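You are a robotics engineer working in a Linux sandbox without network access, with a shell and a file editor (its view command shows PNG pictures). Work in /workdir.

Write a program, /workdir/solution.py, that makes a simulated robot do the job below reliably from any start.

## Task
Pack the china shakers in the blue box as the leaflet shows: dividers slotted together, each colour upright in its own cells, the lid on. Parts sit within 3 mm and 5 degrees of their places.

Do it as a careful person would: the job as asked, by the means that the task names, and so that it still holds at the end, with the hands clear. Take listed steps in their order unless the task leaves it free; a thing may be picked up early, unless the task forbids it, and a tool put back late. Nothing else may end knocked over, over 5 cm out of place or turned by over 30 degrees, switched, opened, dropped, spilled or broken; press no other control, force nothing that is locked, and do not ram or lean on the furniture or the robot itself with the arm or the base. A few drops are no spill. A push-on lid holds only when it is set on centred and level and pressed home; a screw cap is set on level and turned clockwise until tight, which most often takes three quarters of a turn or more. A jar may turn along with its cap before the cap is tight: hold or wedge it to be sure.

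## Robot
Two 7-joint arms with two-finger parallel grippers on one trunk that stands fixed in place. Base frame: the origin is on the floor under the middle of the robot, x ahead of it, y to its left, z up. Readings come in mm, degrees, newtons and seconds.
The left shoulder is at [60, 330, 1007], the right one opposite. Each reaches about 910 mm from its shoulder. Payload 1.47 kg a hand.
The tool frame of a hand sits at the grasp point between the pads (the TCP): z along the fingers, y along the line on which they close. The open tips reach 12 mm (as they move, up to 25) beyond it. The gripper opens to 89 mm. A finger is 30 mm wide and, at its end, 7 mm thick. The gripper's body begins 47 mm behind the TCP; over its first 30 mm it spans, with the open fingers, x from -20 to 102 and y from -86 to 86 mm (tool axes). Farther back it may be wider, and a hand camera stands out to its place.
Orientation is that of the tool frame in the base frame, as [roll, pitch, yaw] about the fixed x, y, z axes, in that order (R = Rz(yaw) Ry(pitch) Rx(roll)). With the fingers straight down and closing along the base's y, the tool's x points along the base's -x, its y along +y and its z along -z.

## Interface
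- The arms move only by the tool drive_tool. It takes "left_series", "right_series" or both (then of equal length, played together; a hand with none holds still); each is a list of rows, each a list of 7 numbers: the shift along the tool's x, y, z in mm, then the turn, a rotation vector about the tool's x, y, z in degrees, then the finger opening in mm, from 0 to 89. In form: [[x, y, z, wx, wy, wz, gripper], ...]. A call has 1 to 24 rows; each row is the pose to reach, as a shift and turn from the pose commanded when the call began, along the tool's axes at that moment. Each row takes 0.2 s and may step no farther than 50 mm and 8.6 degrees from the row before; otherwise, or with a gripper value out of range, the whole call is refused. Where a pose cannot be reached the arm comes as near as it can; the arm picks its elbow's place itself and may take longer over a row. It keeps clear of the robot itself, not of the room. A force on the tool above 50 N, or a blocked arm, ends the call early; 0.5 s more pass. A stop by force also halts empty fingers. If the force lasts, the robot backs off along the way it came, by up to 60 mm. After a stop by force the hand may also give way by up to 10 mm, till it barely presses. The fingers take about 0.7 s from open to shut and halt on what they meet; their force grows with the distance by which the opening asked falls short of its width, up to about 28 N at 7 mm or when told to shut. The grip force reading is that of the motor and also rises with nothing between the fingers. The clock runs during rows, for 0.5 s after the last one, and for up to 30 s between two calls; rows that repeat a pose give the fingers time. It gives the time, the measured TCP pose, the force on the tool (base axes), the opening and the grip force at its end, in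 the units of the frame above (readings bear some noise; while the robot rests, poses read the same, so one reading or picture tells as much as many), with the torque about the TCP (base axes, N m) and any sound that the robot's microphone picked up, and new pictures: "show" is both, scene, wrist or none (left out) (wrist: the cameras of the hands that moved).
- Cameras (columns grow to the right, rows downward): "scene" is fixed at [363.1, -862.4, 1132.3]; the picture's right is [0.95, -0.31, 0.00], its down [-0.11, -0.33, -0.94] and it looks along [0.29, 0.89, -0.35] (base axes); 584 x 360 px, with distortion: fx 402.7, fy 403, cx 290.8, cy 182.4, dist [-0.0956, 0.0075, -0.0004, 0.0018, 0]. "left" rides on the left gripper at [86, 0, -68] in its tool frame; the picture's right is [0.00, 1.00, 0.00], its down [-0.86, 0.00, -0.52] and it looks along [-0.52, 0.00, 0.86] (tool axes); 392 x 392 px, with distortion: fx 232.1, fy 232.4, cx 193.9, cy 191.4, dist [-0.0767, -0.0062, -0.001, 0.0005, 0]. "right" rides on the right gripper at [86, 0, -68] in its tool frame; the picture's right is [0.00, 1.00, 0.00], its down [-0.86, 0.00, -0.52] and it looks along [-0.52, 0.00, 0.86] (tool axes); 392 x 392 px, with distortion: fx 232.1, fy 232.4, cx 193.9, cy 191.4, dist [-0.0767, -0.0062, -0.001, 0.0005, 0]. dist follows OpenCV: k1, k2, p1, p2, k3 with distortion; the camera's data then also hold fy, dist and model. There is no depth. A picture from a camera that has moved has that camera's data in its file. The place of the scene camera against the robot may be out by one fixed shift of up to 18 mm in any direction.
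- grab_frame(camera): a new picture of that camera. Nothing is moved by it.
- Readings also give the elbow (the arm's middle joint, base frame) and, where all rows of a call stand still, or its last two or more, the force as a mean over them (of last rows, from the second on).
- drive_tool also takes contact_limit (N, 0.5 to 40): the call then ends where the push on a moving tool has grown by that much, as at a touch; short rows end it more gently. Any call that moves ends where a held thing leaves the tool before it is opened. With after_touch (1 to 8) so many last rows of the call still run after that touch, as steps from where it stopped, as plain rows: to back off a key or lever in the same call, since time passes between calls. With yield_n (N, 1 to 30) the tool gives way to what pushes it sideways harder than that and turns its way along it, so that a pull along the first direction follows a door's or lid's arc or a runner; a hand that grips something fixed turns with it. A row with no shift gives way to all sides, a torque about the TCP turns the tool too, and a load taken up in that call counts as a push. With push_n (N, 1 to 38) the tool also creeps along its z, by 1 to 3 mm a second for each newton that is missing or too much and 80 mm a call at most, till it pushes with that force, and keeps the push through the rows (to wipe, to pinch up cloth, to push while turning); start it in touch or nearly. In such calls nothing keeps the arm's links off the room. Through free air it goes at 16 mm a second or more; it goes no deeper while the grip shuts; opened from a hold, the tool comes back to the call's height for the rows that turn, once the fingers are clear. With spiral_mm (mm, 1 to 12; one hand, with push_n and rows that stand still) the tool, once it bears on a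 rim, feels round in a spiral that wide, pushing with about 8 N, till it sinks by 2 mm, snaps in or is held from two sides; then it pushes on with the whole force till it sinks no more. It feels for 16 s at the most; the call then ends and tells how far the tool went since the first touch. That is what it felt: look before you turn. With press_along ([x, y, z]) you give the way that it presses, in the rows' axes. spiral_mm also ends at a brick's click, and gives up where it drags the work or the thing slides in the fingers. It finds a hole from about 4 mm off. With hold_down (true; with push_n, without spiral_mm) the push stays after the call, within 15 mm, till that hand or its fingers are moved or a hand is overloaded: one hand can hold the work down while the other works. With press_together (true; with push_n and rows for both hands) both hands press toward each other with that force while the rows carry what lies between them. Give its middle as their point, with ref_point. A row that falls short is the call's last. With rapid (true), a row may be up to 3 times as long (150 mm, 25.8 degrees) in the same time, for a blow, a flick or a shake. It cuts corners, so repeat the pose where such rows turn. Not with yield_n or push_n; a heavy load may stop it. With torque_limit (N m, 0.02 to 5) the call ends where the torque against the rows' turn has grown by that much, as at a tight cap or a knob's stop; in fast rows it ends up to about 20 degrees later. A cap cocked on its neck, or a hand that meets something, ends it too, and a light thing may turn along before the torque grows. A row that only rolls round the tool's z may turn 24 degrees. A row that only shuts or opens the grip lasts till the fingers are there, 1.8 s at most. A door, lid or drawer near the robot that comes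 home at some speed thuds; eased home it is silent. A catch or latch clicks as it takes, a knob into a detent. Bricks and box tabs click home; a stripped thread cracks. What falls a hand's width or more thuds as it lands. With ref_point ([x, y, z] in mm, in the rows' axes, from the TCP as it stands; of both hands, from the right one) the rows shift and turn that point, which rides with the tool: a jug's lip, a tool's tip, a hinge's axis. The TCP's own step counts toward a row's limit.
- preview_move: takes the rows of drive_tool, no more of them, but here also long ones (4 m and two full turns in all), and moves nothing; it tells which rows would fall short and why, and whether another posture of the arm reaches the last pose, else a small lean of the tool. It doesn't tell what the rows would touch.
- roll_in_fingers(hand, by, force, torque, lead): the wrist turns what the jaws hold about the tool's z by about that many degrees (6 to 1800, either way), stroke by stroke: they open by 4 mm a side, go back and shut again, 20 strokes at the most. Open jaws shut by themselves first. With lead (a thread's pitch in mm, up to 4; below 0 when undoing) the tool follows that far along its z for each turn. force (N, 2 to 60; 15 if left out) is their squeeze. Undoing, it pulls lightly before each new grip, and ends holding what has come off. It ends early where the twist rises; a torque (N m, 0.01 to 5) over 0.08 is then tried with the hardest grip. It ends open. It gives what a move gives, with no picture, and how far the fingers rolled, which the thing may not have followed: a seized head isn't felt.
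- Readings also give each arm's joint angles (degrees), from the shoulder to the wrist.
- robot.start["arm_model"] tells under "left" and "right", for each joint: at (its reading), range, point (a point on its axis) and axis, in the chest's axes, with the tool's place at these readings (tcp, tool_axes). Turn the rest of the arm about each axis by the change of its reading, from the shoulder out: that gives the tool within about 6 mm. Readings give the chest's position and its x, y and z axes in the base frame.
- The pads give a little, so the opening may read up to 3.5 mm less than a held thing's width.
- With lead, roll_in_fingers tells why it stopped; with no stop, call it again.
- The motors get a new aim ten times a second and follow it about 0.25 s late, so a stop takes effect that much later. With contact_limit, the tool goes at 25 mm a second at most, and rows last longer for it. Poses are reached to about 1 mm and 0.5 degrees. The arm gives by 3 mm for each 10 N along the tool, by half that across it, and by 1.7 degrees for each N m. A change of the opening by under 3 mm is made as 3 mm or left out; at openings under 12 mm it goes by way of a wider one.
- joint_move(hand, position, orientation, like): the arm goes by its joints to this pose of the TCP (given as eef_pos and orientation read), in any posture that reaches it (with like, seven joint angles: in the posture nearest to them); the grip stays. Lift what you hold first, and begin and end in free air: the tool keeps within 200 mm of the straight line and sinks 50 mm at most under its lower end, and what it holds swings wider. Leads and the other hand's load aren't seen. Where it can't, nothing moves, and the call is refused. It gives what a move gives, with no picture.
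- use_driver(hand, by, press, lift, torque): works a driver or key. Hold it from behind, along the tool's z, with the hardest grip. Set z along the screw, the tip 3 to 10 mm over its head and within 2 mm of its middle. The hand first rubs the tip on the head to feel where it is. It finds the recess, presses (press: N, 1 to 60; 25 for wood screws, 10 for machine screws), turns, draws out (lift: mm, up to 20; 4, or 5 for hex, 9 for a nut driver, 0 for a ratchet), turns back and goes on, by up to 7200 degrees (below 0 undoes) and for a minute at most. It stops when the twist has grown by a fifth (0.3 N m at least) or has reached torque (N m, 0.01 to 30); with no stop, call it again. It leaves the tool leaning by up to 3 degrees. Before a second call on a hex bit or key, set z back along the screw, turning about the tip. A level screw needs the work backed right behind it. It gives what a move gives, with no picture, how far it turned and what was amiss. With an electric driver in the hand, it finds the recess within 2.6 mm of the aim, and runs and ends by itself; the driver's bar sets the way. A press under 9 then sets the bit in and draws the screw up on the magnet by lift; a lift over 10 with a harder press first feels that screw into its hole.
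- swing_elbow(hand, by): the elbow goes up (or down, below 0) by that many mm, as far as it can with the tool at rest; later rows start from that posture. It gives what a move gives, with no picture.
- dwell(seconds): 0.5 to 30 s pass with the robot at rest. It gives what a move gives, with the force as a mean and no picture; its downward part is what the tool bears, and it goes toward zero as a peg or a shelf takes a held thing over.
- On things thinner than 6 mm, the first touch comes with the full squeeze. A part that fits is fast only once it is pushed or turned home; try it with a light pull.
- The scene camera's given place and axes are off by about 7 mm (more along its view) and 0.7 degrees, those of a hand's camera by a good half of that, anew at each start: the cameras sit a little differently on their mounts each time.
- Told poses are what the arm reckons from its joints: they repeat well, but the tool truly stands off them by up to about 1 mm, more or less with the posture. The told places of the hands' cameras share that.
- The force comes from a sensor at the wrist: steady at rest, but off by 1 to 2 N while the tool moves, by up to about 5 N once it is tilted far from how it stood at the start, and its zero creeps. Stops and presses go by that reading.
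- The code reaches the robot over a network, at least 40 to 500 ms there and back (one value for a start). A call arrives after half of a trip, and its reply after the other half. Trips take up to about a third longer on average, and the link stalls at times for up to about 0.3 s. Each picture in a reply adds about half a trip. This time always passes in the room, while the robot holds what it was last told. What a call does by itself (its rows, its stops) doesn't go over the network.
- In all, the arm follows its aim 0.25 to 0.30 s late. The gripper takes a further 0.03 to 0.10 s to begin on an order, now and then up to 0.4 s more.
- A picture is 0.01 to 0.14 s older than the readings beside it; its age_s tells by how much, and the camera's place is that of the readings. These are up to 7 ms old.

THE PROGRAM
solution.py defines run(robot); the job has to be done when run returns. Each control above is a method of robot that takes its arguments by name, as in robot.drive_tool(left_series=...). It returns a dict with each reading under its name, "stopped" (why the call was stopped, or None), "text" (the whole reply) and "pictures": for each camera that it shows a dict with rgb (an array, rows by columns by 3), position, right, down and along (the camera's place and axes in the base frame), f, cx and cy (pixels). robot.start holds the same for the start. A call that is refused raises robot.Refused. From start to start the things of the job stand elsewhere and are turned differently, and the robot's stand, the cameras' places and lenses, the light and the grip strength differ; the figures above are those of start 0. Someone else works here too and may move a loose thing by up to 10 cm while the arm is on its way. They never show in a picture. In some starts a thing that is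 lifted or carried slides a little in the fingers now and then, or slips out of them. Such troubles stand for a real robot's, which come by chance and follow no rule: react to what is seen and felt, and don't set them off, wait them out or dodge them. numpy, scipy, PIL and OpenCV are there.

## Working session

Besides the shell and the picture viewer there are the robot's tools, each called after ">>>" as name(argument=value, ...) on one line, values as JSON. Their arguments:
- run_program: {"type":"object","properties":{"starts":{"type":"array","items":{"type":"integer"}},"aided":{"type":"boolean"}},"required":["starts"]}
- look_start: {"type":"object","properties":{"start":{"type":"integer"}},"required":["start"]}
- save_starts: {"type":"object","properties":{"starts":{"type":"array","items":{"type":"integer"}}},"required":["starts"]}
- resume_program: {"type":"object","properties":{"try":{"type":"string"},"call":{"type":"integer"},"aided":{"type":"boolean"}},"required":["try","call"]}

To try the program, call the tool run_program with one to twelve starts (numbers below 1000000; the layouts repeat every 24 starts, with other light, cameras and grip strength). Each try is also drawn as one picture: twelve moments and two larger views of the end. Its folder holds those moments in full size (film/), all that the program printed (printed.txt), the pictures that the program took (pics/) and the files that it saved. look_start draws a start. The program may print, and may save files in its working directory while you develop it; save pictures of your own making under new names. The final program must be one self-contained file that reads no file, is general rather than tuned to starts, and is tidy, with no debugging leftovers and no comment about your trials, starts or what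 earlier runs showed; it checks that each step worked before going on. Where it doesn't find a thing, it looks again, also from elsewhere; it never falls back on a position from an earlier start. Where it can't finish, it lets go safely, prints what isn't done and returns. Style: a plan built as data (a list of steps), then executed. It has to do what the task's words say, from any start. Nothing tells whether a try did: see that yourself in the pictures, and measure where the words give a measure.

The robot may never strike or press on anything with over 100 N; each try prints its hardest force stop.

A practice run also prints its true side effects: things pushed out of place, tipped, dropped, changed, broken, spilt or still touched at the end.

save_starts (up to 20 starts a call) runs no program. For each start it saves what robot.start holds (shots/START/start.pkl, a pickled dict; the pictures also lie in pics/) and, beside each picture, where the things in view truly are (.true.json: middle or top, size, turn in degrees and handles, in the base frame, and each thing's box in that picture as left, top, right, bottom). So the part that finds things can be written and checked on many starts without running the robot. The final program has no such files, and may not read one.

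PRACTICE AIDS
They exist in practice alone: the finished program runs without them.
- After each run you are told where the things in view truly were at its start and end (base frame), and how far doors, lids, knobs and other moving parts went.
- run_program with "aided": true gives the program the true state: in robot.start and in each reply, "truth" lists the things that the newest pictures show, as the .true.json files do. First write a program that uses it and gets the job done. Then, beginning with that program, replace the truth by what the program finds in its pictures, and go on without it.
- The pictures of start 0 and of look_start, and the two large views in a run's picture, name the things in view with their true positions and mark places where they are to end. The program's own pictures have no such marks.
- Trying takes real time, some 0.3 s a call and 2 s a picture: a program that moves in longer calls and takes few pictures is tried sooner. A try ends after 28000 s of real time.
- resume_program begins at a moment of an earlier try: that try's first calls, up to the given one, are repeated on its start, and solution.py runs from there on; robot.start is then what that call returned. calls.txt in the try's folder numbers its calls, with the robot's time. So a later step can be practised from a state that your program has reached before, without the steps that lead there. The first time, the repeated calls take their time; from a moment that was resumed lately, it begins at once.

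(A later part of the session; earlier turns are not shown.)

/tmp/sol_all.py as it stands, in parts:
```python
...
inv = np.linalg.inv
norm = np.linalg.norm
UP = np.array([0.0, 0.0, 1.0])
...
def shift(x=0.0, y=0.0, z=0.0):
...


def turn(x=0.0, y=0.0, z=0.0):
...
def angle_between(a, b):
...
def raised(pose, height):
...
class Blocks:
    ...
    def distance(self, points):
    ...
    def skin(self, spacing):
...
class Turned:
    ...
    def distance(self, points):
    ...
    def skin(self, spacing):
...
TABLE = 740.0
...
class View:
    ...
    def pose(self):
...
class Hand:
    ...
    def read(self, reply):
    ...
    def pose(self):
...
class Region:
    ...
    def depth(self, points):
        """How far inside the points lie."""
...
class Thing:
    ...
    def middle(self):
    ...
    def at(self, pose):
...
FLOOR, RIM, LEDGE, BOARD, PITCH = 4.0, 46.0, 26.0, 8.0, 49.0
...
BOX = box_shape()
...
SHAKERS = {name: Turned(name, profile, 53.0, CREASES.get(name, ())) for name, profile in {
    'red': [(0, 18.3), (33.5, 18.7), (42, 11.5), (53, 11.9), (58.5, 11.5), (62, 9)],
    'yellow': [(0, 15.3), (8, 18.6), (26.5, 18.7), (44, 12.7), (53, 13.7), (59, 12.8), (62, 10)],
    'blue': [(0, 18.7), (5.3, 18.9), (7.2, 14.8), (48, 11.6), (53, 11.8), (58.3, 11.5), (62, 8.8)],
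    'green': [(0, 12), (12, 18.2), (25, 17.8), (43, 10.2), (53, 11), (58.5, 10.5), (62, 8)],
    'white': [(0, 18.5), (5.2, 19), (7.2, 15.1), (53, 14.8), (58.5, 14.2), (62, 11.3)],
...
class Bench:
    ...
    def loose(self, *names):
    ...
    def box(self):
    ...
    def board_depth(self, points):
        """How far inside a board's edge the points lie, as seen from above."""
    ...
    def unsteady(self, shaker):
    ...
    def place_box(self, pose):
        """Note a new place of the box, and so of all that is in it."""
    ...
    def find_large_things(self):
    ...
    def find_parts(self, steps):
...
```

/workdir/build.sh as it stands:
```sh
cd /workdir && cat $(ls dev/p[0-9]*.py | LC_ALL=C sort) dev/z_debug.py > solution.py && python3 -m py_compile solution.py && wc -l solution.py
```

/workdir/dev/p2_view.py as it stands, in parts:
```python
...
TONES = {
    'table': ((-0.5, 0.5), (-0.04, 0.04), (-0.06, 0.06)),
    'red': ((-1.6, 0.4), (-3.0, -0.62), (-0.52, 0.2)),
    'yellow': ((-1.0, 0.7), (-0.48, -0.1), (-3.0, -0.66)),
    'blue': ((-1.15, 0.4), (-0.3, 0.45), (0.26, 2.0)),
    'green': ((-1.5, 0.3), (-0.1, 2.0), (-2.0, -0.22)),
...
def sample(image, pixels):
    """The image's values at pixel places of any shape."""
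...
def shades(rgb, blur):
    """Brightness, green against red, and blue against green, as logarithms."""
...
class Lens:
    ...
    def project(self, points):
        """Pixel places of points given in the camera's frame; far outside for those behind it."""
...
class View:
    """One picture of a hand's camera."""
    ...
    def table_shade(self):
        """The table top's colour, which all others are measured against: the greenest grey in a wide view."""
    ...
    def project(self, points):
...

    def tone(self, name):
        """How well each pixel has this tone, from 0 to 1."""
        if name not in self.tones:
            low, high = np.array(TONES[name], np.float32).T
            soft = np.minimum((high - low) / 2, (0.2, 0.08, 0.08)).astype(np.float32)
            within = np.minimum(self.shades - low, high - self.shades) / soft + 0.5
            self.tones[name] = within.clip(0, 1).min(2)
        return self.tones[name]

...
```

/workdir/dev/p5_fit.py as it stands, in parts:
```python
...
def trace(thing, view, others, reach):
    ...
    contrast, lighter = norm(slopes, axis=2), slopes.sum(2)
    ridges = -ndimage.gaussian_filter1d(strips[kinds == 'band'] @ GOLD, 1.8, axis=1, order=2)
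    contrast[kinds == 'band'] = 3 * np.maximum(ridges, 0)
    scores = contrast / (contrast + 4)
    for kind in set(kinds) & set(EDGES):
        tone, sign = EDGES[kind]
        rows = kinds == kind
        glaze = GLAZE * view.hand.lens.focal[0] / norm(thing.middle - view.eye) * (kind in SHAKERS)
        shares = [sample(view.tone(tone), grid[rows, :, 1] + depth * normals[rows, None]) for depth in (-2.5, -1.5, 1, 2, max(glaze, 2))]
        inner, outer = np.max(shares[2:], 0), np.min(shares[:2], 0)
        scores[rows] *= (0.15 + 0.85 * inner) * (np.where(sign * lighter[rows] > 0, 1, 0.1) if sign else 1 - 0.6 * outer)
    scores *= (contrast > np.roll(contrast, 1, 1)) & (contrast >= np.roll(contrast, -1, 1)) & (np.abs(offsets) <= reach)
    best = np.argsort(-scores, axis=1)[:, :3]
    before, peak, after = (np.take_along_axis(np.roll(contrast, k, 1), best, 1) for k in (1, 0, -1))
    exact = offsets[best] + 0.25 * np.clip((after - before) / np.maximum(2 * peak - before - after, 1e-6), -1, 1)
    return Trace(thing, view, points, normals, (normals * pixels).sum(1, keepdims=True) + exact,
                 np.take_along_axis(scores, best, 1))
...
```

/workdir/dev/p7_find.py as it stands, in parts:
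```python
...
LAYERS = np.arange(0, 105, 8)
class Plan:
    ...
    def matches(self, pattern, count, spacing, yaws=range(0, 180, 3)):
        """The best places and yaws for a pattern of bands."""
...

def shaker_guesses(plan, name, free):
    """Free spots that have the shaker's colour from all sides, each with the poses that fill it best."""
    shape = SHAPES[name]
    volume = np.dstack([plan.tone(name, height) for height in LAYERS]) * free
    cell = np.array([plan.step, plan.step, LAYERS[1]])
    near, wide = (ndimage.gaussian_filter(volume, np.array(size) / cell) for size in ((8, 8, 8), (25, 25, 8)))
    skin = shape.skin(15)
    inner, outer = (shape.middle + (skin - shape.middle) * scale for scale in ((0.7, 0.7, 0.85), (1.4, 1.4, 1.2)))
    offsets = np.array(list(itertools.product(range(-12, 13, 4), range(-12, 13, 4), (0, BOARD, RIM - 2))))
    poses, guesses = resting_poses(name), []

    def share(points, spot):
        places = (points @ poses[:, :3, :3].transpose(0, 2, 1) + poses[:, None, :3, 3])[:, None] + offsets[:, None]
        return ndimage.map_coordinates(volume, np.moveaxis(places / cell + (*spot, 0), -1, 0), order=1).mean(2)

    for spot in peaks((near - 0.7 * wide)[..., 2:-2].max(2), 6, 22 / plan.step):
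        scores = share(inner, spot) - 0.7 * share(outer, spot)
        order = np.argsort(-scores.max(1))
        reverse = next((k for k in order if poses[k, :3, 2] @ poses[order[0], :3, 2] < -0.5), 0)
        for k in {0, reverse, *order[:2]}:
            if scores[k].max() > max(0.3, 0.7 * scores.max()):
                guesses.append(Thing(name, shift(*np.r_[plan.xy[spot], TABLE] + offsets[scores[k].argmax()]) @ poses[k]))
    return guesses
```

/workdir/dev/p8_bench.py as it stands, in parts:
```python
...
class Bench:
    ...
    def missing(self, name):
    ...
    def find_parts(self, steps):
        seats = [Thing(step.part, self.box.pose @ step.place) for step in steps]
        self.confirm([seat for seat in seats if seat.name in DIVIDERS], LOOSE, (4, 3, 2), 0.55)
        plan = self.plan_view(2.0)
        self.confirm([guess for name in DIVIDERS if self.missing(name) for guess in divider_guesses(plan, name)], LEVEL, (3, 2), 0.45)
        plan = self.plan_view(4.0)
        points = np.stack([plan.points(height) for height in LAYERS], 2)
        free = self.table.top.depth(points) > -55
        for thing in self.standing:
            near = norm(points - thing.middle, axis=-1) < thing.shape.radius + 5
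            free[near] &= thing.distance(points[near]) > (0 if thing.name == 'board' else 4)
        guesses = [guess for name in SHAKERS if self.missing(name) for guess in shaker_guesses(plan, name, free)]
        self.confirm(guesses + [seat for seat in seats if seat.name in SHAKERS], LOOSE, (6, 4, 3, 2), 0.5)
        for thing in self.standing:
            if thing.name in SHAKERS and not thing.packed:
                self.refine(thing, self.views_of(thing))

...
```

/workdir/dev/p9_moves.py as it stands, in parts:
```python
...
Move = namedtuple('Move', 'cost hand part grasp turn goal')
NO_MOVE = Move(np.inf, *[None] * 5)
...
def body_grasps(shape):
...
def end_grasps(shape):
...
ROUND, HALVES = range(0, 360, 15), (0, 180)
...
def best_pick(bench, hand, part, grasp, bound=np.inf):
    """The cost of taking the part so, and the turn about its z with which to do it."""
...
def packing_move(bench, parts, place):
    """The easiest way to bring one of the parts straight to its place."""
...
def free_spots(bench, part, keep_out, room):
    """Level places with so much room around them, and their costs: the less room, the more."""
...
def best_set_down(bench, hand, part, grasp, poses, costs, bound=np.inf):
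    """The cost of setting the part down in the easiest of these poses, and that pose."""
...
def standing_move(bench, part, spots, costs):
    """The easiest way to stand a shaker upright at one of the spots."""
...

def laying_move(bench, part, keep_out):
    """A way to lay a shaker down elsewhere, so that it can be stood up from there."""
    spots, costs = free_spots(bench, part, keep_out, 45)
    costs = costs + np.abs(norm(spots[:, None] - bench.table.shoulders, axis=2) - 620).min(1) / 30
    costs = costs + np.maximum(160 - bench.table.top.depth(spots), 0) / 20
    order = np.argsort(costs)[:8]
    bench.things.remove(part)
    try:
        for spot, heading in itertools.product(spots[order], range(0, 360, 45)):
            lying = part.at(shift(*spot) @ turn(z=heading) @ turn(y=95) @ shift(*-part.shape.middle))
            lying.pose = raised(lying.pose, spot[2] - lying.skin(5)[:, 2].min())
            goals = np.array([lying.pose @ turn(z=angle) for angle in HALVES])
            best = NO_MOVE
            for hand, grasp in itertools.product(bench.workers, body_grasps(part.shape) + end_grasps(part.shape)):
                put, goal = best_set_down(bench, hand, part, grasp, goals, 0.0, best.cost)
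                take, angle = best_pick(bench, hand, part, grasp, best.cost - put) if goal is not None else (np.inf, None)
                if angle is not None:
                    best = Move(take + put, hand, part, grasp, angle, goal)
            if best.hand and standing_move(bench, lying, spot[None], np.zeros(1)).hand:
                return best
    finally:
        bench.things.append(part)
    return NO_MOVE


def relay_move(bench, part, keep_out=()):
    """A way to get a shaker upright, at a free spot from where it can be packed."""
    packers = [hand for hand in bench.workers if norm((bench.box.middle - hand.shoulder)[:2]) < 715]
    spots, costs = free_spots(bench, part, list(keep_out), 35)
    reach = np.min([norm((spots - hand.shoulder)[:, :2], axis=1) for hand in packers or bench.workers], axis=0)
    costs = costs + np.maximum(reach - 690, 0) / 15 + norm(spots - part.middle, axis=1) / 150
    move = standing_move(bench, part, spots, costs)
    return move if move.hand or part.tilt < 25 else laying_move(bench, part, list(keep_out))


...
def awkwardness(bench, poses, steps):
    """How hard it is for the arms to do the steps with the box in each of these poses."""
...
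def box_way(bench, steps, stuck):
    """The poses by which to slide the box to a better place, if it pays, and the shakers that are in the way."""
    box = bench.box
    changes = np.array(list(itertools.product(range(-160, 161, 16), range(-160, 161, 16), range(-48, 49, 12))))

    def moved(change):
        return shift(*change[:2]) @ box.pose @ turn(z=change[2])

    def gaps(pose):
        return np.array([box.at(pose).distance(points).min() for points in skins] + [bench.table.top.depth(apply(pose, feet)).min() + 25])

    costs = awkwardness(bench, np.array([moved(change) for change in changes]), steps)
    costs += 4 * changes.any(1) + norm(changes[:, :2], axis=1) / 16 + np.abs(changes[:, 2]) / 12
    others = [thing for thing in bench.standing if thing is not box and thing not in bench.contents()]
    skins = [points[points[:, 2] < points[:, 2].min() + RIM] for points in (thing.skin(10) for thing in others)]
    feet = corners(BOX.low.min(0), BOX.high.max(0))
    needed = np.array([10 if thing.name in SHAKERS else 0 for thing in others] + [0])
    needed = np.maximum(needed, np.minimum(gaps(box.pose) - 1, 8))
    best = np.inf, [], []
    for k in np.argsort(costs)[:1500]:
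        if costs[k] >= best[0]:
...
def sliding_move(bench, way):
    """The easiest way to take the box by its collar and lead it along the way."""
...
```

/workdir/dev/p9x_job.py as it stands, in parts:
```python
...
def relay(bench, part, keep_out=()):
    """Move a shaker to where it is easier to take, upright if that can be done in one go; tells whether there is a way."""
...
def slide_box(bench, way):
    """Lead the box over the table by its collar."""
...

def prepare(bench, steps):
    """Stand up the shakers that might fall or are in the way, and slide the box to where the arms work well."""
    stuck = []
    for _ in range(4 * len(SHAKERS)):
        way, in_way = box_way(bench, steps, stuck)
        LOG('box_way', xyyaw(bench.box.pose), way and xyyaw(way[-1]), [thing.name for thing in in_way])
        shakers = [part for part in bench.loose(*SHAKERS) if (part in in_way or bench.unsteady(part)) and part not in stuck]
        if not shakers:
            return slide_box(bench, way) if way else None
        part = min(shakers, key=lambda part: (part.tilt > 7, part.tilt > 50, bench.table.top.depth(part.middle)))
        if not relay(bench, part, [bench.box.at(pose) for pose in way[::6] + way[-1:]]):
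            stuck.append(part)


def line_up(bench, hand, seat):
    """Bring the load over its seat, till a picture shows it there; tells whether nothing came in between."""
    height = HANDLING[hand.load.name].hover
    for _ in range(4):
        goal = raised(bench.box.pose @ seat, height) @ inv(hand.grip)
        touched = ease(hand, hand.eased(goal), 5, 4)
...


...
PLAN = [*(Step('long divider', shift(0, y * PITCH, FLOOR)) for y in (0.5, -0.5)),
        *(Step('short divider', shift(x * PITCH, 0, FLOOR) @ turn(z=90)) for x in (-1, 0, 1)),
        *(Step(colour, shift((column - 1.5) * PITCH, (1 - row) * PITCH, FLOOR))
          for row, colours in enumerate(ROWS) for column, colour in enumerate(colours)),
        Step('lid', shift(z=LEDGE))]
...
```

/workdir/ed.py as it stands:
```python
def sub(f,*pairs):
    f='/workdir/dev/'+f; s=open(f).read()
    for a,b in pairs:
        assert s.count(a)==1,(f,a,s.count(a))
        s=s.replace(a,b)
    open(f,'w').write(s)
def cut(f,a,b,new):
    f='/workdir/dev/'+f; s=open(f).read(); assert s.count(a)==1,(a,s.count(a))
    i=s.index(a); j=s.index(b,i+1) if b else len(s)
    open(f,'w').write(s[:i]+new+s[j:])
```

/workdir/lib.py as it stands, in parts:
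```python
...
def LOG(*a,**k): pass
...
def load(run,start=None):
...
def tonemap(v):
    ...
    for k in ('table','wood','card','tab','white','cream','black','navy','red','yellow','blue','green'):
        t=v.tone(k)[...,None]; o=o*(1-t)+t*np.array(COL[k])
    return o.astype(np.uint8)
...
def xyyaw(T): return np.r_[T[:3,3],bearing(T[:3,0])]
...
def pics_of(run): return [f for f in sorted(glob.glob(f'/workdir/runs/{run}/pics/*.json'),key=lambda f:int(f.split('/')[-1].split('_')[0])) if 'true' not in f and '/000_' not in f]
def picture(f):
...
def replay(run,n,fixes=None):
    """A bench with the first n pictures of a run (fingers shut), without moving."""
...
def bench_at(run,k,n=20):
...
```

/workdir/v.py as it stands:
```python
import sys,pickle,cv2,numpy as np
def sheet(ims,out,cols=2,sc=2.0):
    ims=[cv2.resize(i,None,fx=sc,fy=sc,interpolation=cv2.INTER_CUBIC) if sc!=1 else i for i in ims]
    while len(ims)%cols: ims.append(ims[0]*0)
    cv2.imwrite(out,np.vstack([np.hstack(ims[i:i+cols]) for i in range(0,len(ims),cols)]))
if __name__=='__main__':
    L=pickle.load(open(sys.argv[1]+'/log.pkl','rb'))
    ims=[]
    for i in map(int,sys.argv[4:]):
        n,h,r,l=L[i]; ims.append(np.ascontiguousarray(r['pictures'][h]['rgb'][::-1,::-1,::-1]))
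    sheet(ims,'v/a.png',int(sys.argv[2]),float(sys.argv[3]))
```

```bash
cd /workdir && export OMP_NUM_THREADS=1 OPENBLAS_NUM_THREADS=1 && python3 - <<'E'
from ed import *
cut('p9_moves.py','def laying_move(bench, part, keep_out):','def relay_move(','''def laying_move(bench, part, keep_out):
    """A way to lay a shaker down elsewhere, so that it can be stood up from there."""
    picks = [(hand, grasp, *best_pick(bench, hand, part, grasp))
             for hand in bench.workers for grasp in body_grasps(part.shape) + end_grasps(part.shape)]
    picks = sorted((pick for pick in picks if pick[2] < np.inf), key=lambda pick: pick[2])
    spots, costs = free_spots(bench, part, keep_out, 45)
    costs = costs + np.abs(norm(spots[:, None] - bench.table.shoulders, axis=2) - 620).min(1) / 30
    costs = costs + np.maximum(160 - bench.table.top.depth(spots), 0) / 20
    bench.things.remove(part)
    try:
        for spot, heading in itertools.product(spots[np.argsort(costs)[:8]], range(0, 360, 45)):
            lying = part.at(shift(*spot) @ turn(z=heading) @ turn(y=95) @ shift(*-part.shape.middle))
            lying.pose = raised(lying.pose, spot[2] - lying.skin(5)[:, 2].min())
            goals = np.array([lying.pose @ turn(z=angle) for angle in HALVES])
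            best = NO_MOVE
            for hand, grasp, take, angle in picks:
                put, goal = best_set_down(bench, hand, part, grasp, goals, 0.0, best.cost - take)
                if goal is not None:
                    best = Move(take + put, hand, part, grasp, angle, goal)
            if best.hand and standing_move(bench, lying, spot[None], np.zeros(1)).hand:
                return best
    finally:
        bench.things.append(part)
    return NO_MOVE


''')
sub('p9_moves.py',
('''    """The poses by which to slide the box to a better place, if it pays, and the shakers that are in the way."""''',
 '''    """The poses by which to slide the box to a better place, or clear of stuck shakers, and the shakers in the way."""'''),
('''    costs = awkwardness(bench, np.array([moved(change) for change in changes]), steps)
''','''    poses = np.array([moved(change) for change in changes])
    costs = awkwardness(bench, poses, steps)
    for shaker in stuck:
        costs += 2 * np.maximum(45 - BOX.distance((inv(poses) @ np.r_[shaker.middle, 1])[:, :3]), 0)
'''),
("[10 if thing.name in SHAKERS else 0 for thing in others]","[10 if thing.name in SHAKERS and thing not in stuck else -np.inf for thing in others]"),
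("np.array([10 if thing.name in SHAKERS and thing not in stuck else -np.inf for thing in others] + [0])","np.array([10 if thing.name in SHAKERS and thing not in stuck else -3 for thing in others] + [0])"))
cut('p9x_job.py','def prepare(bench, steps):','def line_up(','''def prepare(bench, steps):
    """Stand up the shakers that might fall or are in the way, and slide the box to where the arms work well."""
    stuck, slides = [], 0
    for _ in range(4 * len(SHAKERS)):
        way, in_way = box_way(bench, steps, stuck)
        LOG('box_way', xyyaw(bench.box.pose), way and xyyaw(way[-1]), [thing.name for thing in in_way])
        shakers = [part for part in bench.loose(*SHAKERS) if (part in in_way or bench.unsteady(part)) and part not in stuck]
        if shakers:
            part = min(shakers, key=lambda part: (part.tilt > 7, part.tilt > 50, bench.table.top.depth(part.middle)))
            if not relay(bench, part, [bench.box.at(pose) for pose in way[::6] + way[-1:]]):
                stuck.append(part)
        elif way and slides < 3:
            slide_box(bench, way)
            stuck, slides = [], slides + 1
        else:
            return


''')
E
cat > t_plan.py <<'E'
from lib import *
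def simulate(b,verbose=True):
    g=globals()
    stuck,slides=[],0; steps=PLAN
    for _ in range(24):
        t0=time.time(); way,in_way=box_way(b,steps,stuck); tw=time.time()-t0
        sh=[p for p in b.loose(*SHAKERS) if (p in in_way or b.unsteady(p)) and p not in stuck]
        if sh:
            p=min(sh,key=lambda p:(p.tilt>7,p.tilt>50,b.table.top.depth(p.middle)))
            t0=time.time(); m=relay_move(b,p,[b.box.at(q) for q in way[::6]+way[-1:]])
            print('relay',p.name,p.middle.round(),round(p.tilt),m.hand and (m.hand.side,round(m.cost),m.goal[:3,3].round(),round(angle_between(m.goal[:3,2],UP))),round(tw,1),round(time.time()-t0,1))
            if not m.hand: stuck.append(p); continue
            p.pose=m.goal
            if p.tilt<25: p.pose=shift(*p.pose[:2,3],TABLE+BOARD*(b.board_depth(p.middle)>0))
        elif way and slides<3:
            m=sliding_move(b,way); print('slide',xyyaw(b.box.pose).round(),xyyaw(way[-1]).round(),m.hand and m.hand.side); b.place_box(way[-1]); stuck,slides=[],slides+1
        else: break
    for s in PLAN:
        m=packing_move(b,b.loose(s.part),s.place); print(s.part[:5],m.hand and m.hand.side[0],round(m.cost,0),end='; ')
        if m.hand: m.part.pose=b.box.pose@m.goal; m.part.packed=s
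    print()
if __name__=='__main__': simulate(bench_at(sys.argv[1],int(sys.argv[2])))
E
python3 t_plan.py 016_start60 7
```

```text
relay green [556.  38. 757.] 104 None 1.6 4.7
relay black [ 716. -384.  761.] 94 ('right', 1, array([ 609., -340.,  760.]), 95) 1.2 2.7
relay black [ 640. -340.  757.] 95 ('right', 29, array([ 575., -161.,  750.]), 9) 1.2 1.8
relay blue [641.   9. 756.] 97 ('left', 28, array([675., 560., 751.]), 9) 1.2 3.0
relay white [768.  22. 757.] 95 ('right', 6, array([ 609., -340.,  759.]), 95) 1.0 2.9
relay white [ 640. -340.  757.] 95 ('right', 31, array([ 575., -241.,  751.]), 9) 1.0 1.7
slide [631. 155. 740. -77.] [679.  91. 740. -89.] left
relay green [556.  38. 757.] 104 ('right', 2, array([ 609., -340.,  760.]), 95) 0.9 3.6
relay green [ 640. -340.  757.] 95 ('right', 29, array([596., 258., 742.]), 9) 0.4 1.2
slide [679.  91. 740. -89.] [615.  91. 740. -89.] left
long  r 19.0; long  r 24.0; short l 13.0; short l 13.0; short l 21.0; red l 17.0; red r 29.0; yello r 16.0; yello r 17.0; blue l 17.0; blue r 16.0; green l 14.0; green r 27.0; white r 14.0; white r 16.0; black r 15.0; black r 17.0; lid l 16.0; 
```

```bash
cd /workdir && cat > rep.sh <<'E'
#!/bin/sh
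# usage: rep.sh RUNNUMBER  -> short report per start
for d in runs/$1_start*; do echo "== $d"; grep -h "TROUBLE\|SLIP\|SOUND\|^relay\|^slid\|Traceback\|^stock.*{'" $d/dbg.txt | sed 's/array//g; s/the commanded pose is now the measured one//' | cut -c1-150 | uniq -c | sed 's/^ *1 //'; python3 - $d <<'P'
import re,sys,numpy as np
L=[l for l in open(sys.argv[1]+'/dbg.txt') if l.startswith('PLACED')]
m=[float(re.search(r'\] (\d+\.\d) ',l).group(1)) for l in L]
t=[np.hypot(*map(float,re.search(r'TRUE\[(.*?)\]',l).group(1).split()[:2])) for l in L if 'TRUE' in l]
n=sum(l.startswith('insert') for l in open(sys.argv[1]+'/dbg.txt'))
print(f'placed {len(L)} inserts {n} worst misfit {max(m or [0])} worst true {max(t or [0]):.1f}')
P
done
E
chmod +x rep.sh; sh build.sh
```

```text
2133 solution.py
```

>>> run_program(starts=[60,62,63,74,65,66,67,68,70,71], aided=true)

```text
start 60: the simulator could not run this start; take another

start 62: the simulator could not run this start; take another

start 63: the simulator could not run this start; take another

start 74: the program ran to its end; ended at 1619 s after 757 calls; force stops 0; side effects: none; picture: runs/017_start74/film.png
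truly, at the start (base frame, mm): blue shaker box middle [465.0, 467.0, 763.0], turned 159.0 degrees; long divider middle [752.0, 307.0, 768.0], turned -44.0 degrees; long divider middle [775.0, 330.0, 768.0], turned -44.0 degrees; short divider middle [181.0, 605.0, 768.0], turned -48.0 degrees; short divider middle [204.0, 625.0, 768.0], turned -48.0 degrees; short divider middle [226.0, 645.0, 768.0], turned -48.0 degrees; red china shaker middle [739.0, 151.0, 779.0], turned -44.0 degrees; red china shaker middle [512.0, 251.0, 779.0], turned -51.0 degrees; yellow china shaker middle [748.0, 261.0, 779.0], turned -131.0 degrees; yellow china shaker middle [825.0, 399.0, 771.0], turned -33.0 degrees; blue china shaker middle [647.0, 151.0, 779.0], turned -44.0 degrees; blue china shaker middle [596.0, 365.0, 775.0], turned 51.0 degrees; green china shaker middle [597.0, 289.0, 779.0], turned -44.0 degrees; green china shaker middle [801.0, 181.0, 779.0], turned 48.0 degrees; white china shaker middle [599.0, 197.0, 779.0], turned -44.0 degrees; white china shaker middle [691.0, 197.0, 779.0], turned -44.0 degrees
truly, at the end (base frame, mm): blue shaker box middle [466.0, 468.0, 763.0], turned 159.0 degrees; long divider middle [457.0, 444.0, 764.0], turned -21.0 degrees; long divider middle [475.0, 491.0, 764.0], turned -21.0 degrees; short divider middle [466.0, 468.0, 764.0], turned -111.0 degrees; short divider middle [420.0, 485.0, 764.0], turned -111.0 degrees; short divider middle [512.0, 450.0, 764.0], turned -111.0 degrees; red china shaker middle [459.0, 523.0, 775.0], turned -20.0 degrees; red china shaker middle [413.0, 539.0, 775.0], turned 7.0 degrees; yellow china shaker middle [505.0, 504.0, 775.0], turned -63.0 degrees; yellow china shaker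 middle [552.0, 488.0, 775.0], turned -8.0 degrees; blue china shaker middle [442.0, 475.0, 775.0], turned -4.0 degrees; blue china shaker middle [397.0, 493.0, 775.0], turned 105.0 degrees; green china shaker middle [489.0, 459.0, 775.0], turned 25.0 degrees; green china shaker middle [534.0, 440.0, 775.0], turned 117.0 degrees; white china shaker middle [380.0, 448.0, 775.0], turned -4.0 degrees; white china shaker middle [425.0, 431.0, 775.0], turned -93.0 degrees
the left hand did not arrive (stopped in row 6 (left hand): the held thing left the tool; the commanded pose is now the measured one)
the left hand did not arrive (stopped in row 5 (left hand): the held thing left the tool; the commanded pose is now the measured one)
The box is packed and closed.

start 65: the simulator could not run this start; take another

start 66: the simulator could not run this start; take another

start 67: the program ran to its end; ended at 1233 s after 631 calls; force stops 0; side effects: none; picture: runs/017_start67/film.png
truly, at the start (base frame, mm): blue shaker box middle [667.0, 93.0, 763.0], turned -90.0 degrees; long divider middle [765.0, -220.0, 768.0], turned -90.0 degrees; long divider middle [798.0, -220.0, 768.0], turned -90.0 degrees; short divider middle [569.0, 393.0, 768.0], turned -88.0 degrees; short divider middle [599.0, 394.0, 768.0], turned -88.0 degrees; short divider middle [629.0, 395.0, 768.0], turned -88.0 degrees; red china shaker middle [644.0, -319.0, 779.0], turned -90.0 degrees; red china shaker middle [580.0, -121.0, 779.0], turned -90.0 degrees; yellow china shaker middle [862.0, -278.0, 771.0], turned 167.0 degrees; yellow china shaker middle [644.0, -187.0, 779.0], turned -90.0 degrees; blue china shaker middle [533.0, -282.0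, 775.0], turned -140.0 degrees; blue china shaker middle [760.0, -66.0, 775.0], turned -150.0 degrees; green china shaker middle [644.0, -121.0, 779.0], turned -90.0 degrees; green china shaker middle [708.0, -319.0, 779.0], turned -90.0 degrees; white china shaker middle [580.0, -187.0, 779.0], turned -90.0 degrees; white china shaker middle [701.0, -258.0, 779.0], turned 76.0 degrees
truly, at the end (base frame, mm): blue shaker box middle [637.0, 61.0, 763.0], turned -90.0 degrees; long divider middle [662.0, 61.0, 764.0], turned -90.0 degrees; long divider middle [612.0, 61.0, 764.0], turned 90.0 degrees; short divider middle [637.0, 110.0, 764.0], turned 180.0 degrees; short divider middle [637.0, 60.0, 764.0], turned -180.0 degrees; short divider middle [637.0, 11.0, 764.0], turned 180.0 degrees; red china shaker middle [686.0, 86.0, 775.0], turned -61.0 degrees; red china shaker middle [685.0, 135.0, 775.0], turned -60.0 degrees; yellow china shaker middle [686.0, -13.0, 775.0], turned -118.0 degrees; yellow china shaker middle [686.0, 36.0, 775.0], turned -60.0 degrees; blue china shaker middle [637.0, 86.0, 775.0], turned -156.0 degrees; blue china shaker middle [636.0, 135.0, 775.0], turned -149.0 degrees; green china shaker middle [638.0, 37.0, 775.0], turned -105.0 degrees; green china shaker middle [638.0, -13.0, 775.0], turned -90.0 degrees; white china shaker middle [588.0, 134.0, 775.0], turned -120.0 degrees; white china shaker middle [587.0, 84.0, 775.0], turned 121.0 degrees
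the black is not where it should be
The box is packed and closed.

start 68: the simulator could not run this start; take another

start 70: the simulator could not run this start; take another

start 71: the program ran to its end; ended at 906 s after 360 calls; force stops 0; side effects: none; picture: runs/017_start71/film.png
truly, at the start (base frame, mm): blue shaker box middle [636.0, 102.0, 763.0], turned -50.0 degrees; long divider middle [757.0, -226.0, 768.0], turned -94.0 degrees; long divider middle [790.0, -228.0, 768.0], turned -94.0 degrees; short divider middle [550.0, 410.0, 768.0], turned -94.0 degrees; short divider middle [580.0, 408.0, 768.0], turned -94.0 degrees; short divider middle [610.0, 406.0, 768.0], turned -94.0 degrees; red china shaker middle [629.0, -259.0, 779.0], turned -110.0 degrees; red china shaker middle [574.0, -81.0, 779.0], turned -17.0 degrees; yellow china shaker middle [698.0, -254.0, 779.0], turned -94.0 degrees; yellow china shaker middle [649.0, -192.0, 779.0], turned -118.0 degrees; blue china shaker middle [543.0, -245.0, 779.0], turned -138.0 degrees; blue china shaker middle [790.0, -76.0, 775.0], turned -174.0 degrees; green china shaker middle [711.0, -116.0, 779.0], turned -17.0 degrees; green china shaker middle [693.0, -320.0, 779.0], turned -94.0 degrees; white china shaker middle [580.0, -150.0, 779.0], turned -92.0 degrees; white china shaker middle [857.0, -272.0, 771.0], turned -101.0 degrees
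truly, at the end (base frame, mm): blue shaker box middle [603.0, 69.0, 763.0], turned -50.0 degrees; long divider middle [757.0, -226.0, 768.0], turned -94.0 degrees; long divider middle [790.0, -228.0, 768.0], turned -94.0 degrees; short divider middle [550.0, 410.0, 768.0], turned -94.0 degrees; short divider middle [580.0, 408.0, 768.0], turned -94.0 degrees; short divider middle [610.0, 406.0, 768.0], turned -94.0 degrees; red china shaker middle [629.0, -259.0, 779.0], turned -110.0 degrees; red china shaker middle [539.0, -41.0, 771.0], turned -17.0 degrees; yellow china shaker middle [698.0, -254.0, 779.0], turned -94.0 degrees; yellow china shaker middle [649.0, -192.0, 779.0], turned -118.0 degrees; blue china shaker middle [641.0, -121.0, 779.0], turned -137.0 degrees; blue china shaker middle [579.0, 238.0, 771.0], turned -158.0 degrees; green china shaker middle [711.0, -116.0, 779.0], turned -17.0 degrees; green china shaker middle [693.0, -320.0, 779.0], turned -94.0 degrees; white china shaker middle [580.0, -150.0, 779.0], turned -92.0 degrees; white china shaker middle [857.0, -272.0, 771.0], turned -101.0 degrees
the box is no longer where it was
the box is not to be seen
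the box is not to be seen
the box is not to be seen
the box is not to be seen
Not done: long divider, long divider, short divider, short divider, short divider, red, red, yellow, yellow, blue, blue, green, green, white, white, black, black, lid
```

```bash
cd /workdir; ls -d runs/017*; ls runs/017_start60 2>/dev/null; df -h /workdir | tail -1; du -sh runs; ./rep.sh 017 2>/dev/null
```

```text
runs/017_start60
runs/017_start62
runs/017_start63
runs/017_start65
runs/017_start66
runs/017_start67
runs/017_start68
runs/017_start70
runs/017_start71
runs/017_start74
dbg.txt
pics
printed.txt
solution.py
/dev/vda        252G  2.7G   79G   4% /
1.3G	runs
== runs/017_start60
placed 0 inserts 0 worst misfit 0 worst true 0.0
== runs/017_start62
placed 0 inserts 0 worst misfit 0 worst true 0.0
== runs/017_start63
placed 0 inserts 0 worst misfit 0 worst true 0.0
== runs/017_start65
placed 0 inserts 0 worst misfit 0 worst true 0.0
== runs/017_start66
placed 0 inserts 0 worst misfit 0 worst true 0.0
== runs/017_start67
relay black (([580., -240., 748.]), 0)
relay blue (([700., -120., 748.]), 0)
relay blue (([740., 300., 748.]), 0)
slid None [1.2 0.4 3.1] [665.2 94. 740. -89.9] [633.2 62. 740. -89.9]
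TROUBLE the black is not where it should be
placed 18 inserts 18 worst misfit 0.8 worst true 2.1
== runs/017_start68
placed 0 inserts 0 worst misfit 0 worst true 0.0
== runs/017_start70
placed 0 inserts 0 worst misfit 0 worst true 0.0
== runs/017_start71
relay blue (([640., -120., 748.]), 0)
relay red (([540., -40., 740.]), 0)
relay blue (([580., 240., 740.]), 0)
slid None [-0.1 0. 0.] [636.2 103.1 739.9 -49.9] [604.2 71.1 739.9 -49.9]
TROUBLE the box is no longer where it was
      4 TROUBLE the box is not to be seen
placed 0 inserts 0 worst misfit 0 worst true 0.0
== runs/017_start74
relay red (([500., 280., 740.]), 0)
TROUBLE the left hand did not arrive (stopped in row 6 (left hand): the held thing left the tool; )
relay blue (([640., 440., 740.]), 0)
relay red (([464.2, 302.4, 742.9]), 9)
TROUBLE the left hand did not arrive (stopped in row 5 (left hand): the held thing left the tool; )
placed 19 inserts 19 worst misfit 1.3 worst true 1.8
```

```bash
cd /workdir && grep -v "^elbow" runs/017_start71/dbg.txt | grep -B10 -A6 -m1 TROUBLE | cut -c1-170; echo; grep -B8 -A3 "black is not" runs/017_start67/dbg.txt | cut -c1-170; echo; grep -B4 -A5 "left the tool" runs/017_start74/dbg.txt | grep -v "^elbow" | cut -c1-150
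```

```text
#23 measure_box [0.1 -0.2 0.2 0.] 0.73 122 true[-0.2 -1.4 -0.4] t0 y-0.0
#24 see box [636.2 103.4 763.4] 0 0.73 122 true[-0.2 -1.4 -0.4] t0 y-0.0
shut 2.9 3 [0.3 0.1 0.1] [-0.1 -0.2 -0.] F [-0.6 0.6 0.8]
slid None [-0.1 0. 0.] [636.2 103.1 739.9 -49.9] [604.2 71.1 739.9 -49.9]
find_box [740.2 50.9 740. 130.1] 0.13643267658019273 237
find_box [612.1 178.7 740. 179.5] 0.30142621774810574 236
find_box [665. 139.5 740. 129.8] 0.14321671322643328 204
find_box [781.2 165. 739.9 85.8] 0.21892520630151152 340
find_box [478.1 224.2 740. 129.9] 0.2960517134093469 216
find_box [468.6 -83.9 740. 88.4] 0.16448731299054845 191
TROUBLE the box is no longer where it was
TROUBLE the box is not to be seen
TROUBLE the box is not to be seen
TROUBLE the box is not to be seen
TROUBLE the box is not to be seen
cpu 174

miss [-0. -0.3 -0.1] [0.1 0.1 0.3] 
ease row 8 (right hand): F changed by as much [0. -0.2 10.] 0.1 F [0.2 -0.1 0.2] gap 31.6
touched 0.02
#191 measure_box [0.1 0.8 -0. -0.] 0.86 164 true[0.7 -2.2 -0.7] t0 y0.0
#192 see black [588.1 39. 775.8] 0 0.59 129 
PLACED black [0.3 -1.7 -0.] [0.1 -0.1 -0.] 0.8  1006.2
clasp right black [706.2 -185.6 779.6] 0 lean [-0. 0.] spin 2 cost 15.7 1006.2
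#193 see black [702.2 -191.1 779.6] 0 0.2 152 
TROUBLE the black is not where it should be
elbow 75 52 [22. -29. -27. 127. -13. 80. 12.] [12. -27. -19. 127. -9. 79. 8.] [1.8 -23. 5.] [0.2 0.1]
elbow -83 -36 [28. 31. -55. 84. 32. 59. 82.] [10. 23. -27. 85. 14. 55. 92.] [-17. 43.9 15.7] [1.1 0.1]
stock 22 13 {} 1081.1

#1 see red [512.7 250.1 779.1] 0 0.78 148 true[-0.7 0.9 -0.1] t0
#2 see red [513. 250. 779.7] 1 0.74 155 true[-1. 1. -0.7] t0
shut 23.9 23.8 [0.1 0.3 0.] [0. 0. -0.] F [0.1 -0.4 0.3]
#3 grip red [-0. -0.1 -0.1] [-0. -0. -0.] 0.69 true[-1.9 1.2 -1.2] t0
TROUBLE the left hand did not arrive (stopped in row 6 (left hand): the held thing left the tool; the commanded pose is now the measured one)
stock 22 24 {} 334.1
box_way [465.7 465.8 739.9 -20.5] [] []
#4 see blue [596.9 363.7 775.6] 17 0.92 387 true[-0.9 1.3 -0.6] t17
--
#44 see short divider [204.5 625. 768.5] 0 0.81 102 true[-0.5 0. -0.5] t0 y0.4
#45 see short divider [204.4 625. 768.5] 0 0.75 110 true[-0.4 0. -0.5] t0 y0.4
shut 2.7 3 [-0.3 0.4 0.1] [-0.3 0.1 0.] F [-0.1 -0.2 -0.3]
#46 grip short divider [0.3 -0. 0.3] [-0. -2.3 0.2] 0.77 true[-0.7 0.3 -0.2] t0 y-0.4
TROUBLE the left hand did not arrive (stopped in row 5 (left hand): the held thing left the tool; the commanded pose is now the measured one)
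stock 22 24 {} 747.8
```

```bash
cd /workdir && export OMP_NUM_THREADS=1 OPENBLAS_NUM_THREADS=1; for s in 60 62 63 65 66 68 70; do echo $s $(wc -l < runs/017_start$s/dbg.txt) $(ls runs/017_start$s/pics | wc -l) $(cat runs/017_start$s/printed.txt | head -c 200); done; python3 - <<'E'
from lib import *
fs=pics_of('017_start71'); S=pickle.load(open('runs/017_start71/snaps.pkl','rb')); k=S[24]['pic']; print(k,len(fs))
sheet([cv2.imread(f.replace('.json','.png')) for f in fs[k-2:k+6]],'v/a.png',4,0.8)
E
```

```text
60 2 42
62 2 44
63 4 42
65 2 44
66 4 42
68 2 44
70 2 42
44 137
```

View /workdir/v/a.png

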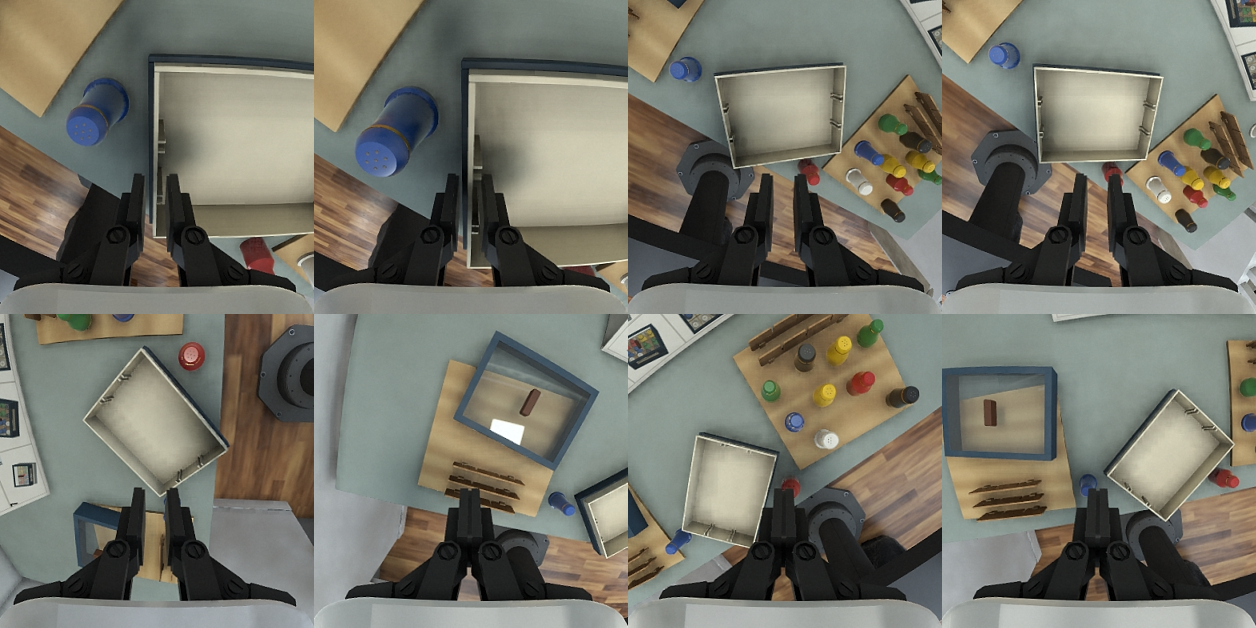

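```bash
cd /workdir && export OMP_NUM_THREADS=1 OPENBLAS_NUM_THREADS=1; free -m | head -2; nproc; cat /sys/fs/cgroup/memory.max /sys/fs/cgroup/memory.events 2>/dev/null | tr '\n' ' '; dmesg 2>/dev/null | grep -i "oom\|killed" | tail -3; sed -n 8,62p dev/p7_find.py; python3 - <<'E'
import resource
from lib import *
def m(s): print(s,resource.getrusage(0).ru_maxrss//1024,'MB')
m('import'); b=replay('016_start62',20); m('replay'); b.find_large_things(); m('large'); b.find_parts([]); m('parts')
box_way(b,PLAN,[]); m('box_way')
E
```

```text
               total        used        free      shared  buff/cache   available
Mem:            3984         334        3604          13         270        3650
1


class Plan:
    """Pictures laid onto level planes: what lies in a plane falls on the same spot in all of them."""

    def __init__(self, views, low, high, step=2.5):
        self.views, self.step = views, step
        self.xy = np.dstack(np.meshgrid(*[np.arange(a, b, step) for a, b in zip(low, high)], indexing='ij'))
        self.planes = {}

    def points(self, height):
        return np.dstack([self.xy, np.full(self.xy.shape[:2], TABLE + height)])

    def plane(self, height):
        if height not in self.planes:
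            points = self.points(height)
            self.planes[height] = []
            for view in self.views:
                pixels = view.project(points).astype(np.float32)
                weights = sample(view.open, pixels) / (1 + (norm(points - view.eye, axis=2) / 400) ** 4)
                self.planes[height].append((view, pixels, weights.astype(np.float32)))
        return self.planes[height]

    def mean(self, height, picture):
        layers = self.plane(height)
        return (sum(weights * picture(view, pixels) for view, pixels, weights in layers)
                / (sum(weights for _, _, weights in layers) + 0.05))

    def tone(self, name, height):
        return self.mean(height, lambda view, pixels: sample(view.tone(name), pixels))

    def matches(self, pattern, count, spacing, yaws=range(0, 180, 3)):
        """The best places and yaws for a pattern of bands."""
        size = int(max(norm(np.add(band.outer, (0, abs(band.offset)))) for band in pattern) / self.step) + 1
        x, y = np.mgrid[-size:size + 1, -size:size + 1] * self.step
        best, best_yaws = np.full(self.xy.shape[:2], -np.inf), np.zeros(self.xy.shape[:2])
        for yaw in yaws:
            cos, sin = polar(yaw)
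            score = 0
            for band in pattern:
                along, across = np.abs(cos * x + sin * y), np.abs(cos * y - sin * x - band.offset)
                outer, inner = ((np.minimum(a - along, b - across) / self.step + 0.5).clip(0, 1)
                                for a, b in (band.outer, band.inner))
                kernel = (outer - inner).astype(np.float32)
                score += band.weight * cv2.filter2D(band.plan, -1, kernel / kernel.sum(), borderType=cv2.BORDER_CONSTANT)
            best_yaws[score > best] = yaw
            best = np.maximum(best, score)
        return [shift(*self.xy[spot], TABLE) @ turn(z=best_yaws[spot]) for spot in peaks(best, count, spacing / self.step)]


# The area between two rectangles, given by their half sizes, and how much a plan's values count there.
Band = namedtuple('Band', 'plan weight outer inner offset', defaults=((-9, -9), 0))


def peaks(scores, count, spacing):
import 80 MB
replay 212 MB
large 384 MB
parts 625 MBTraceback (most recent call last):
  File "<stdin>", line 5, in <module>
  File "/tmp/sol_all.py", line 1635, in box_way
    costs = awkwardness(bench, poses, steps)
  File "/tmp/sol_all.py", line 1611, in awkwardness
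    hand = bench.nearest_hand(np.mean([part.middle for part in bench.loose(*SHAKERS) or [bench.box]], axis=0))
  File "/tmp/sol_all.py", line 1223, in nearest_hand
    return min(self.workers, key=lambda hand: norm(point - hand.shoulder))
ValueError: min() iterable argument is empty
```

```bash
cd /workdir && export OMP_NUM_THREADS=1 OPENBLAS_NUM_THREADS=1; python3 - <<'E'
from ed import *
cut('p7_find.py','class Plan:','    def matches(','''class Plan:
    """Pictures laid onto level planes: what lies in a plane falls on the same spot in all of them."""

    def __init__(self, views, low, high, step=2.5):
        self.views, self.step = views, step
        self.xy = np.dstack(np.meshgrid(*[np.arange(a, b, step) for a, b in zip(low, high)], indexing='ij'))

    def points(self, height):
        return np.dstack([self.xy, np.full(self.xy.shape[:2], TABLE + height)])

    def mean(self, height, values):
        """The mean over the views, the near ones counting most, of what `values` reads at their pixels."""
        points, total, count = self.points(height), 0, 0.05
        for view in self.views:
            pixels = view.project(points)
            weights = sample(view.open, pixels) / (1 + (norm(points - view.eye, axis=2) / 400) ** 4)
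            total, count = total + weights * values(view, pixels), count + weights
        return (total / count).astype(np.float32)

    def tone(self, name, height):
        return self.mean(height, lambda view, pixels: view.tone(name, pixels))

    def volumes(self, names):
        """For each of the tones, its plans at all the heights of LAYERS."""
        layers = [self.mean(height, lambda view, pixels: [view.tone(name, pixels) for name in names]) for height in LAYERS]
        return np.stack(layers, -1)

''')
sub('p7_find.py',
("def shaker_guesses(plan, name, free):\n    \"\"\"Free spots that have the shaker's colour from all sides","def shaker_guesses(plan, name, volume):\n    \"\"\"Spots that have the shaker's colour from all sides"),
("    volume = np.dstack([plan.tone(name, height) for height in LAYERS]) * free\n",""))
sub('p8_bench.py',
("        guesses = [guess for name in SHAKERS if self.missing(name) for guess in shaker_guesses(plan, name, free)]\n",
 "        guesses = [guess for name, volume in zip(SHAKERS, plan.volumes(SHAKERS)) if self.missing(name)\n                   for guess in shaker_guesses(plan, name, volume * free)]\n"))
cut('p2_view.py','    def tone(self, name):',None,'''    def tone(self, name, pixels):
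        """How well the picture has this tone at the pixel places, from 0 to 1."""
        if name not in self.tones:
            low, high = np.array(TONES[name], np.float32).T
            soft = np.minimum((high - low) / 2, (0.2, 0.08, 0.08)).astype(np.float32)
            within = np.minimum(self.shades - low, high - self.shades) / soft + 0.5
            self.tones[name] = (255 * within.clip(0, 1).min(2)).astype(np.uint8)
        return sample(self.tones[name], pixels) / np.float32(255)

    def tone_at(self, name, points):
        return self.tone(name, self.project(points))
''')
sub('p5_fit.py',("sample(view.tone(tone), grid[rows, :, 1] + depth * normals[rows, None])","view.tone(tone, grid[rows, :, 1] + depth * normals[rows, None])"))
s=open('lib.py').read().replace("t=v.tone(k)[...,None]","v.tone(k,np.zeros((1,2))); t=v.tones[k][...,None]/255"); open('lib.py','w').write(s)
E
python3 - <<'E'
import resource
from lib import *
def m(s): print(s,resource.getrusage(0).ru_maxrss//1024,'MB',round(time.process_time(),1))
m('import'); b=replay('016_start62',20); m('replay'); b.find_large_things(); m('large'); b.find_parts([]); m('parts')
b=replay('017_start71',20); fs=pics_of('017_start71'); ims=[]
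for f in fs[44:48]:
    h=b.hands['right' in f.split('/')[-1]]; h.gap=14; v=View(h,picture(f)); ims+=[tonemap(v)]
    print(h.side,h.table_shade,h.grey,v.table_shade(), v.shades[150,200], v.shades[100,150])
sheet(ims,'v/a.png',4,.8)
E
```

```text
import 80 MB 0.3
replay 203 MB 1.0
large 232 MB 6.8
parts 404 MB 32.1
left [4.52 0.2  0.12] [4.85 0.13 0.02] [4.52 0.2  0.12] [ 0.63 -0.22 -0.23] [ 0.46 -0.21 -0.24]
left [4.52 0.2  0.12] [4.85 0.13 0.02] [4.52 0.2  0.12] [ 0.79 -0.22 -0.25] [ 0.59 -0.21 -0.24]
left [4.52 0.2  0.12] [4.85 0.13 0.02] [4.52 0.2  0.12] [ 0.68 -0.22 -0.24] [ 0.46 -0.22 -0.25]
left [4.52 0.2  0.12] [4.85 0.13 0.02] [4.52 0.2  0.12] [ 0.22 -0.36 -0.4 ] [ 0.42 -0.11 -0.16]
```

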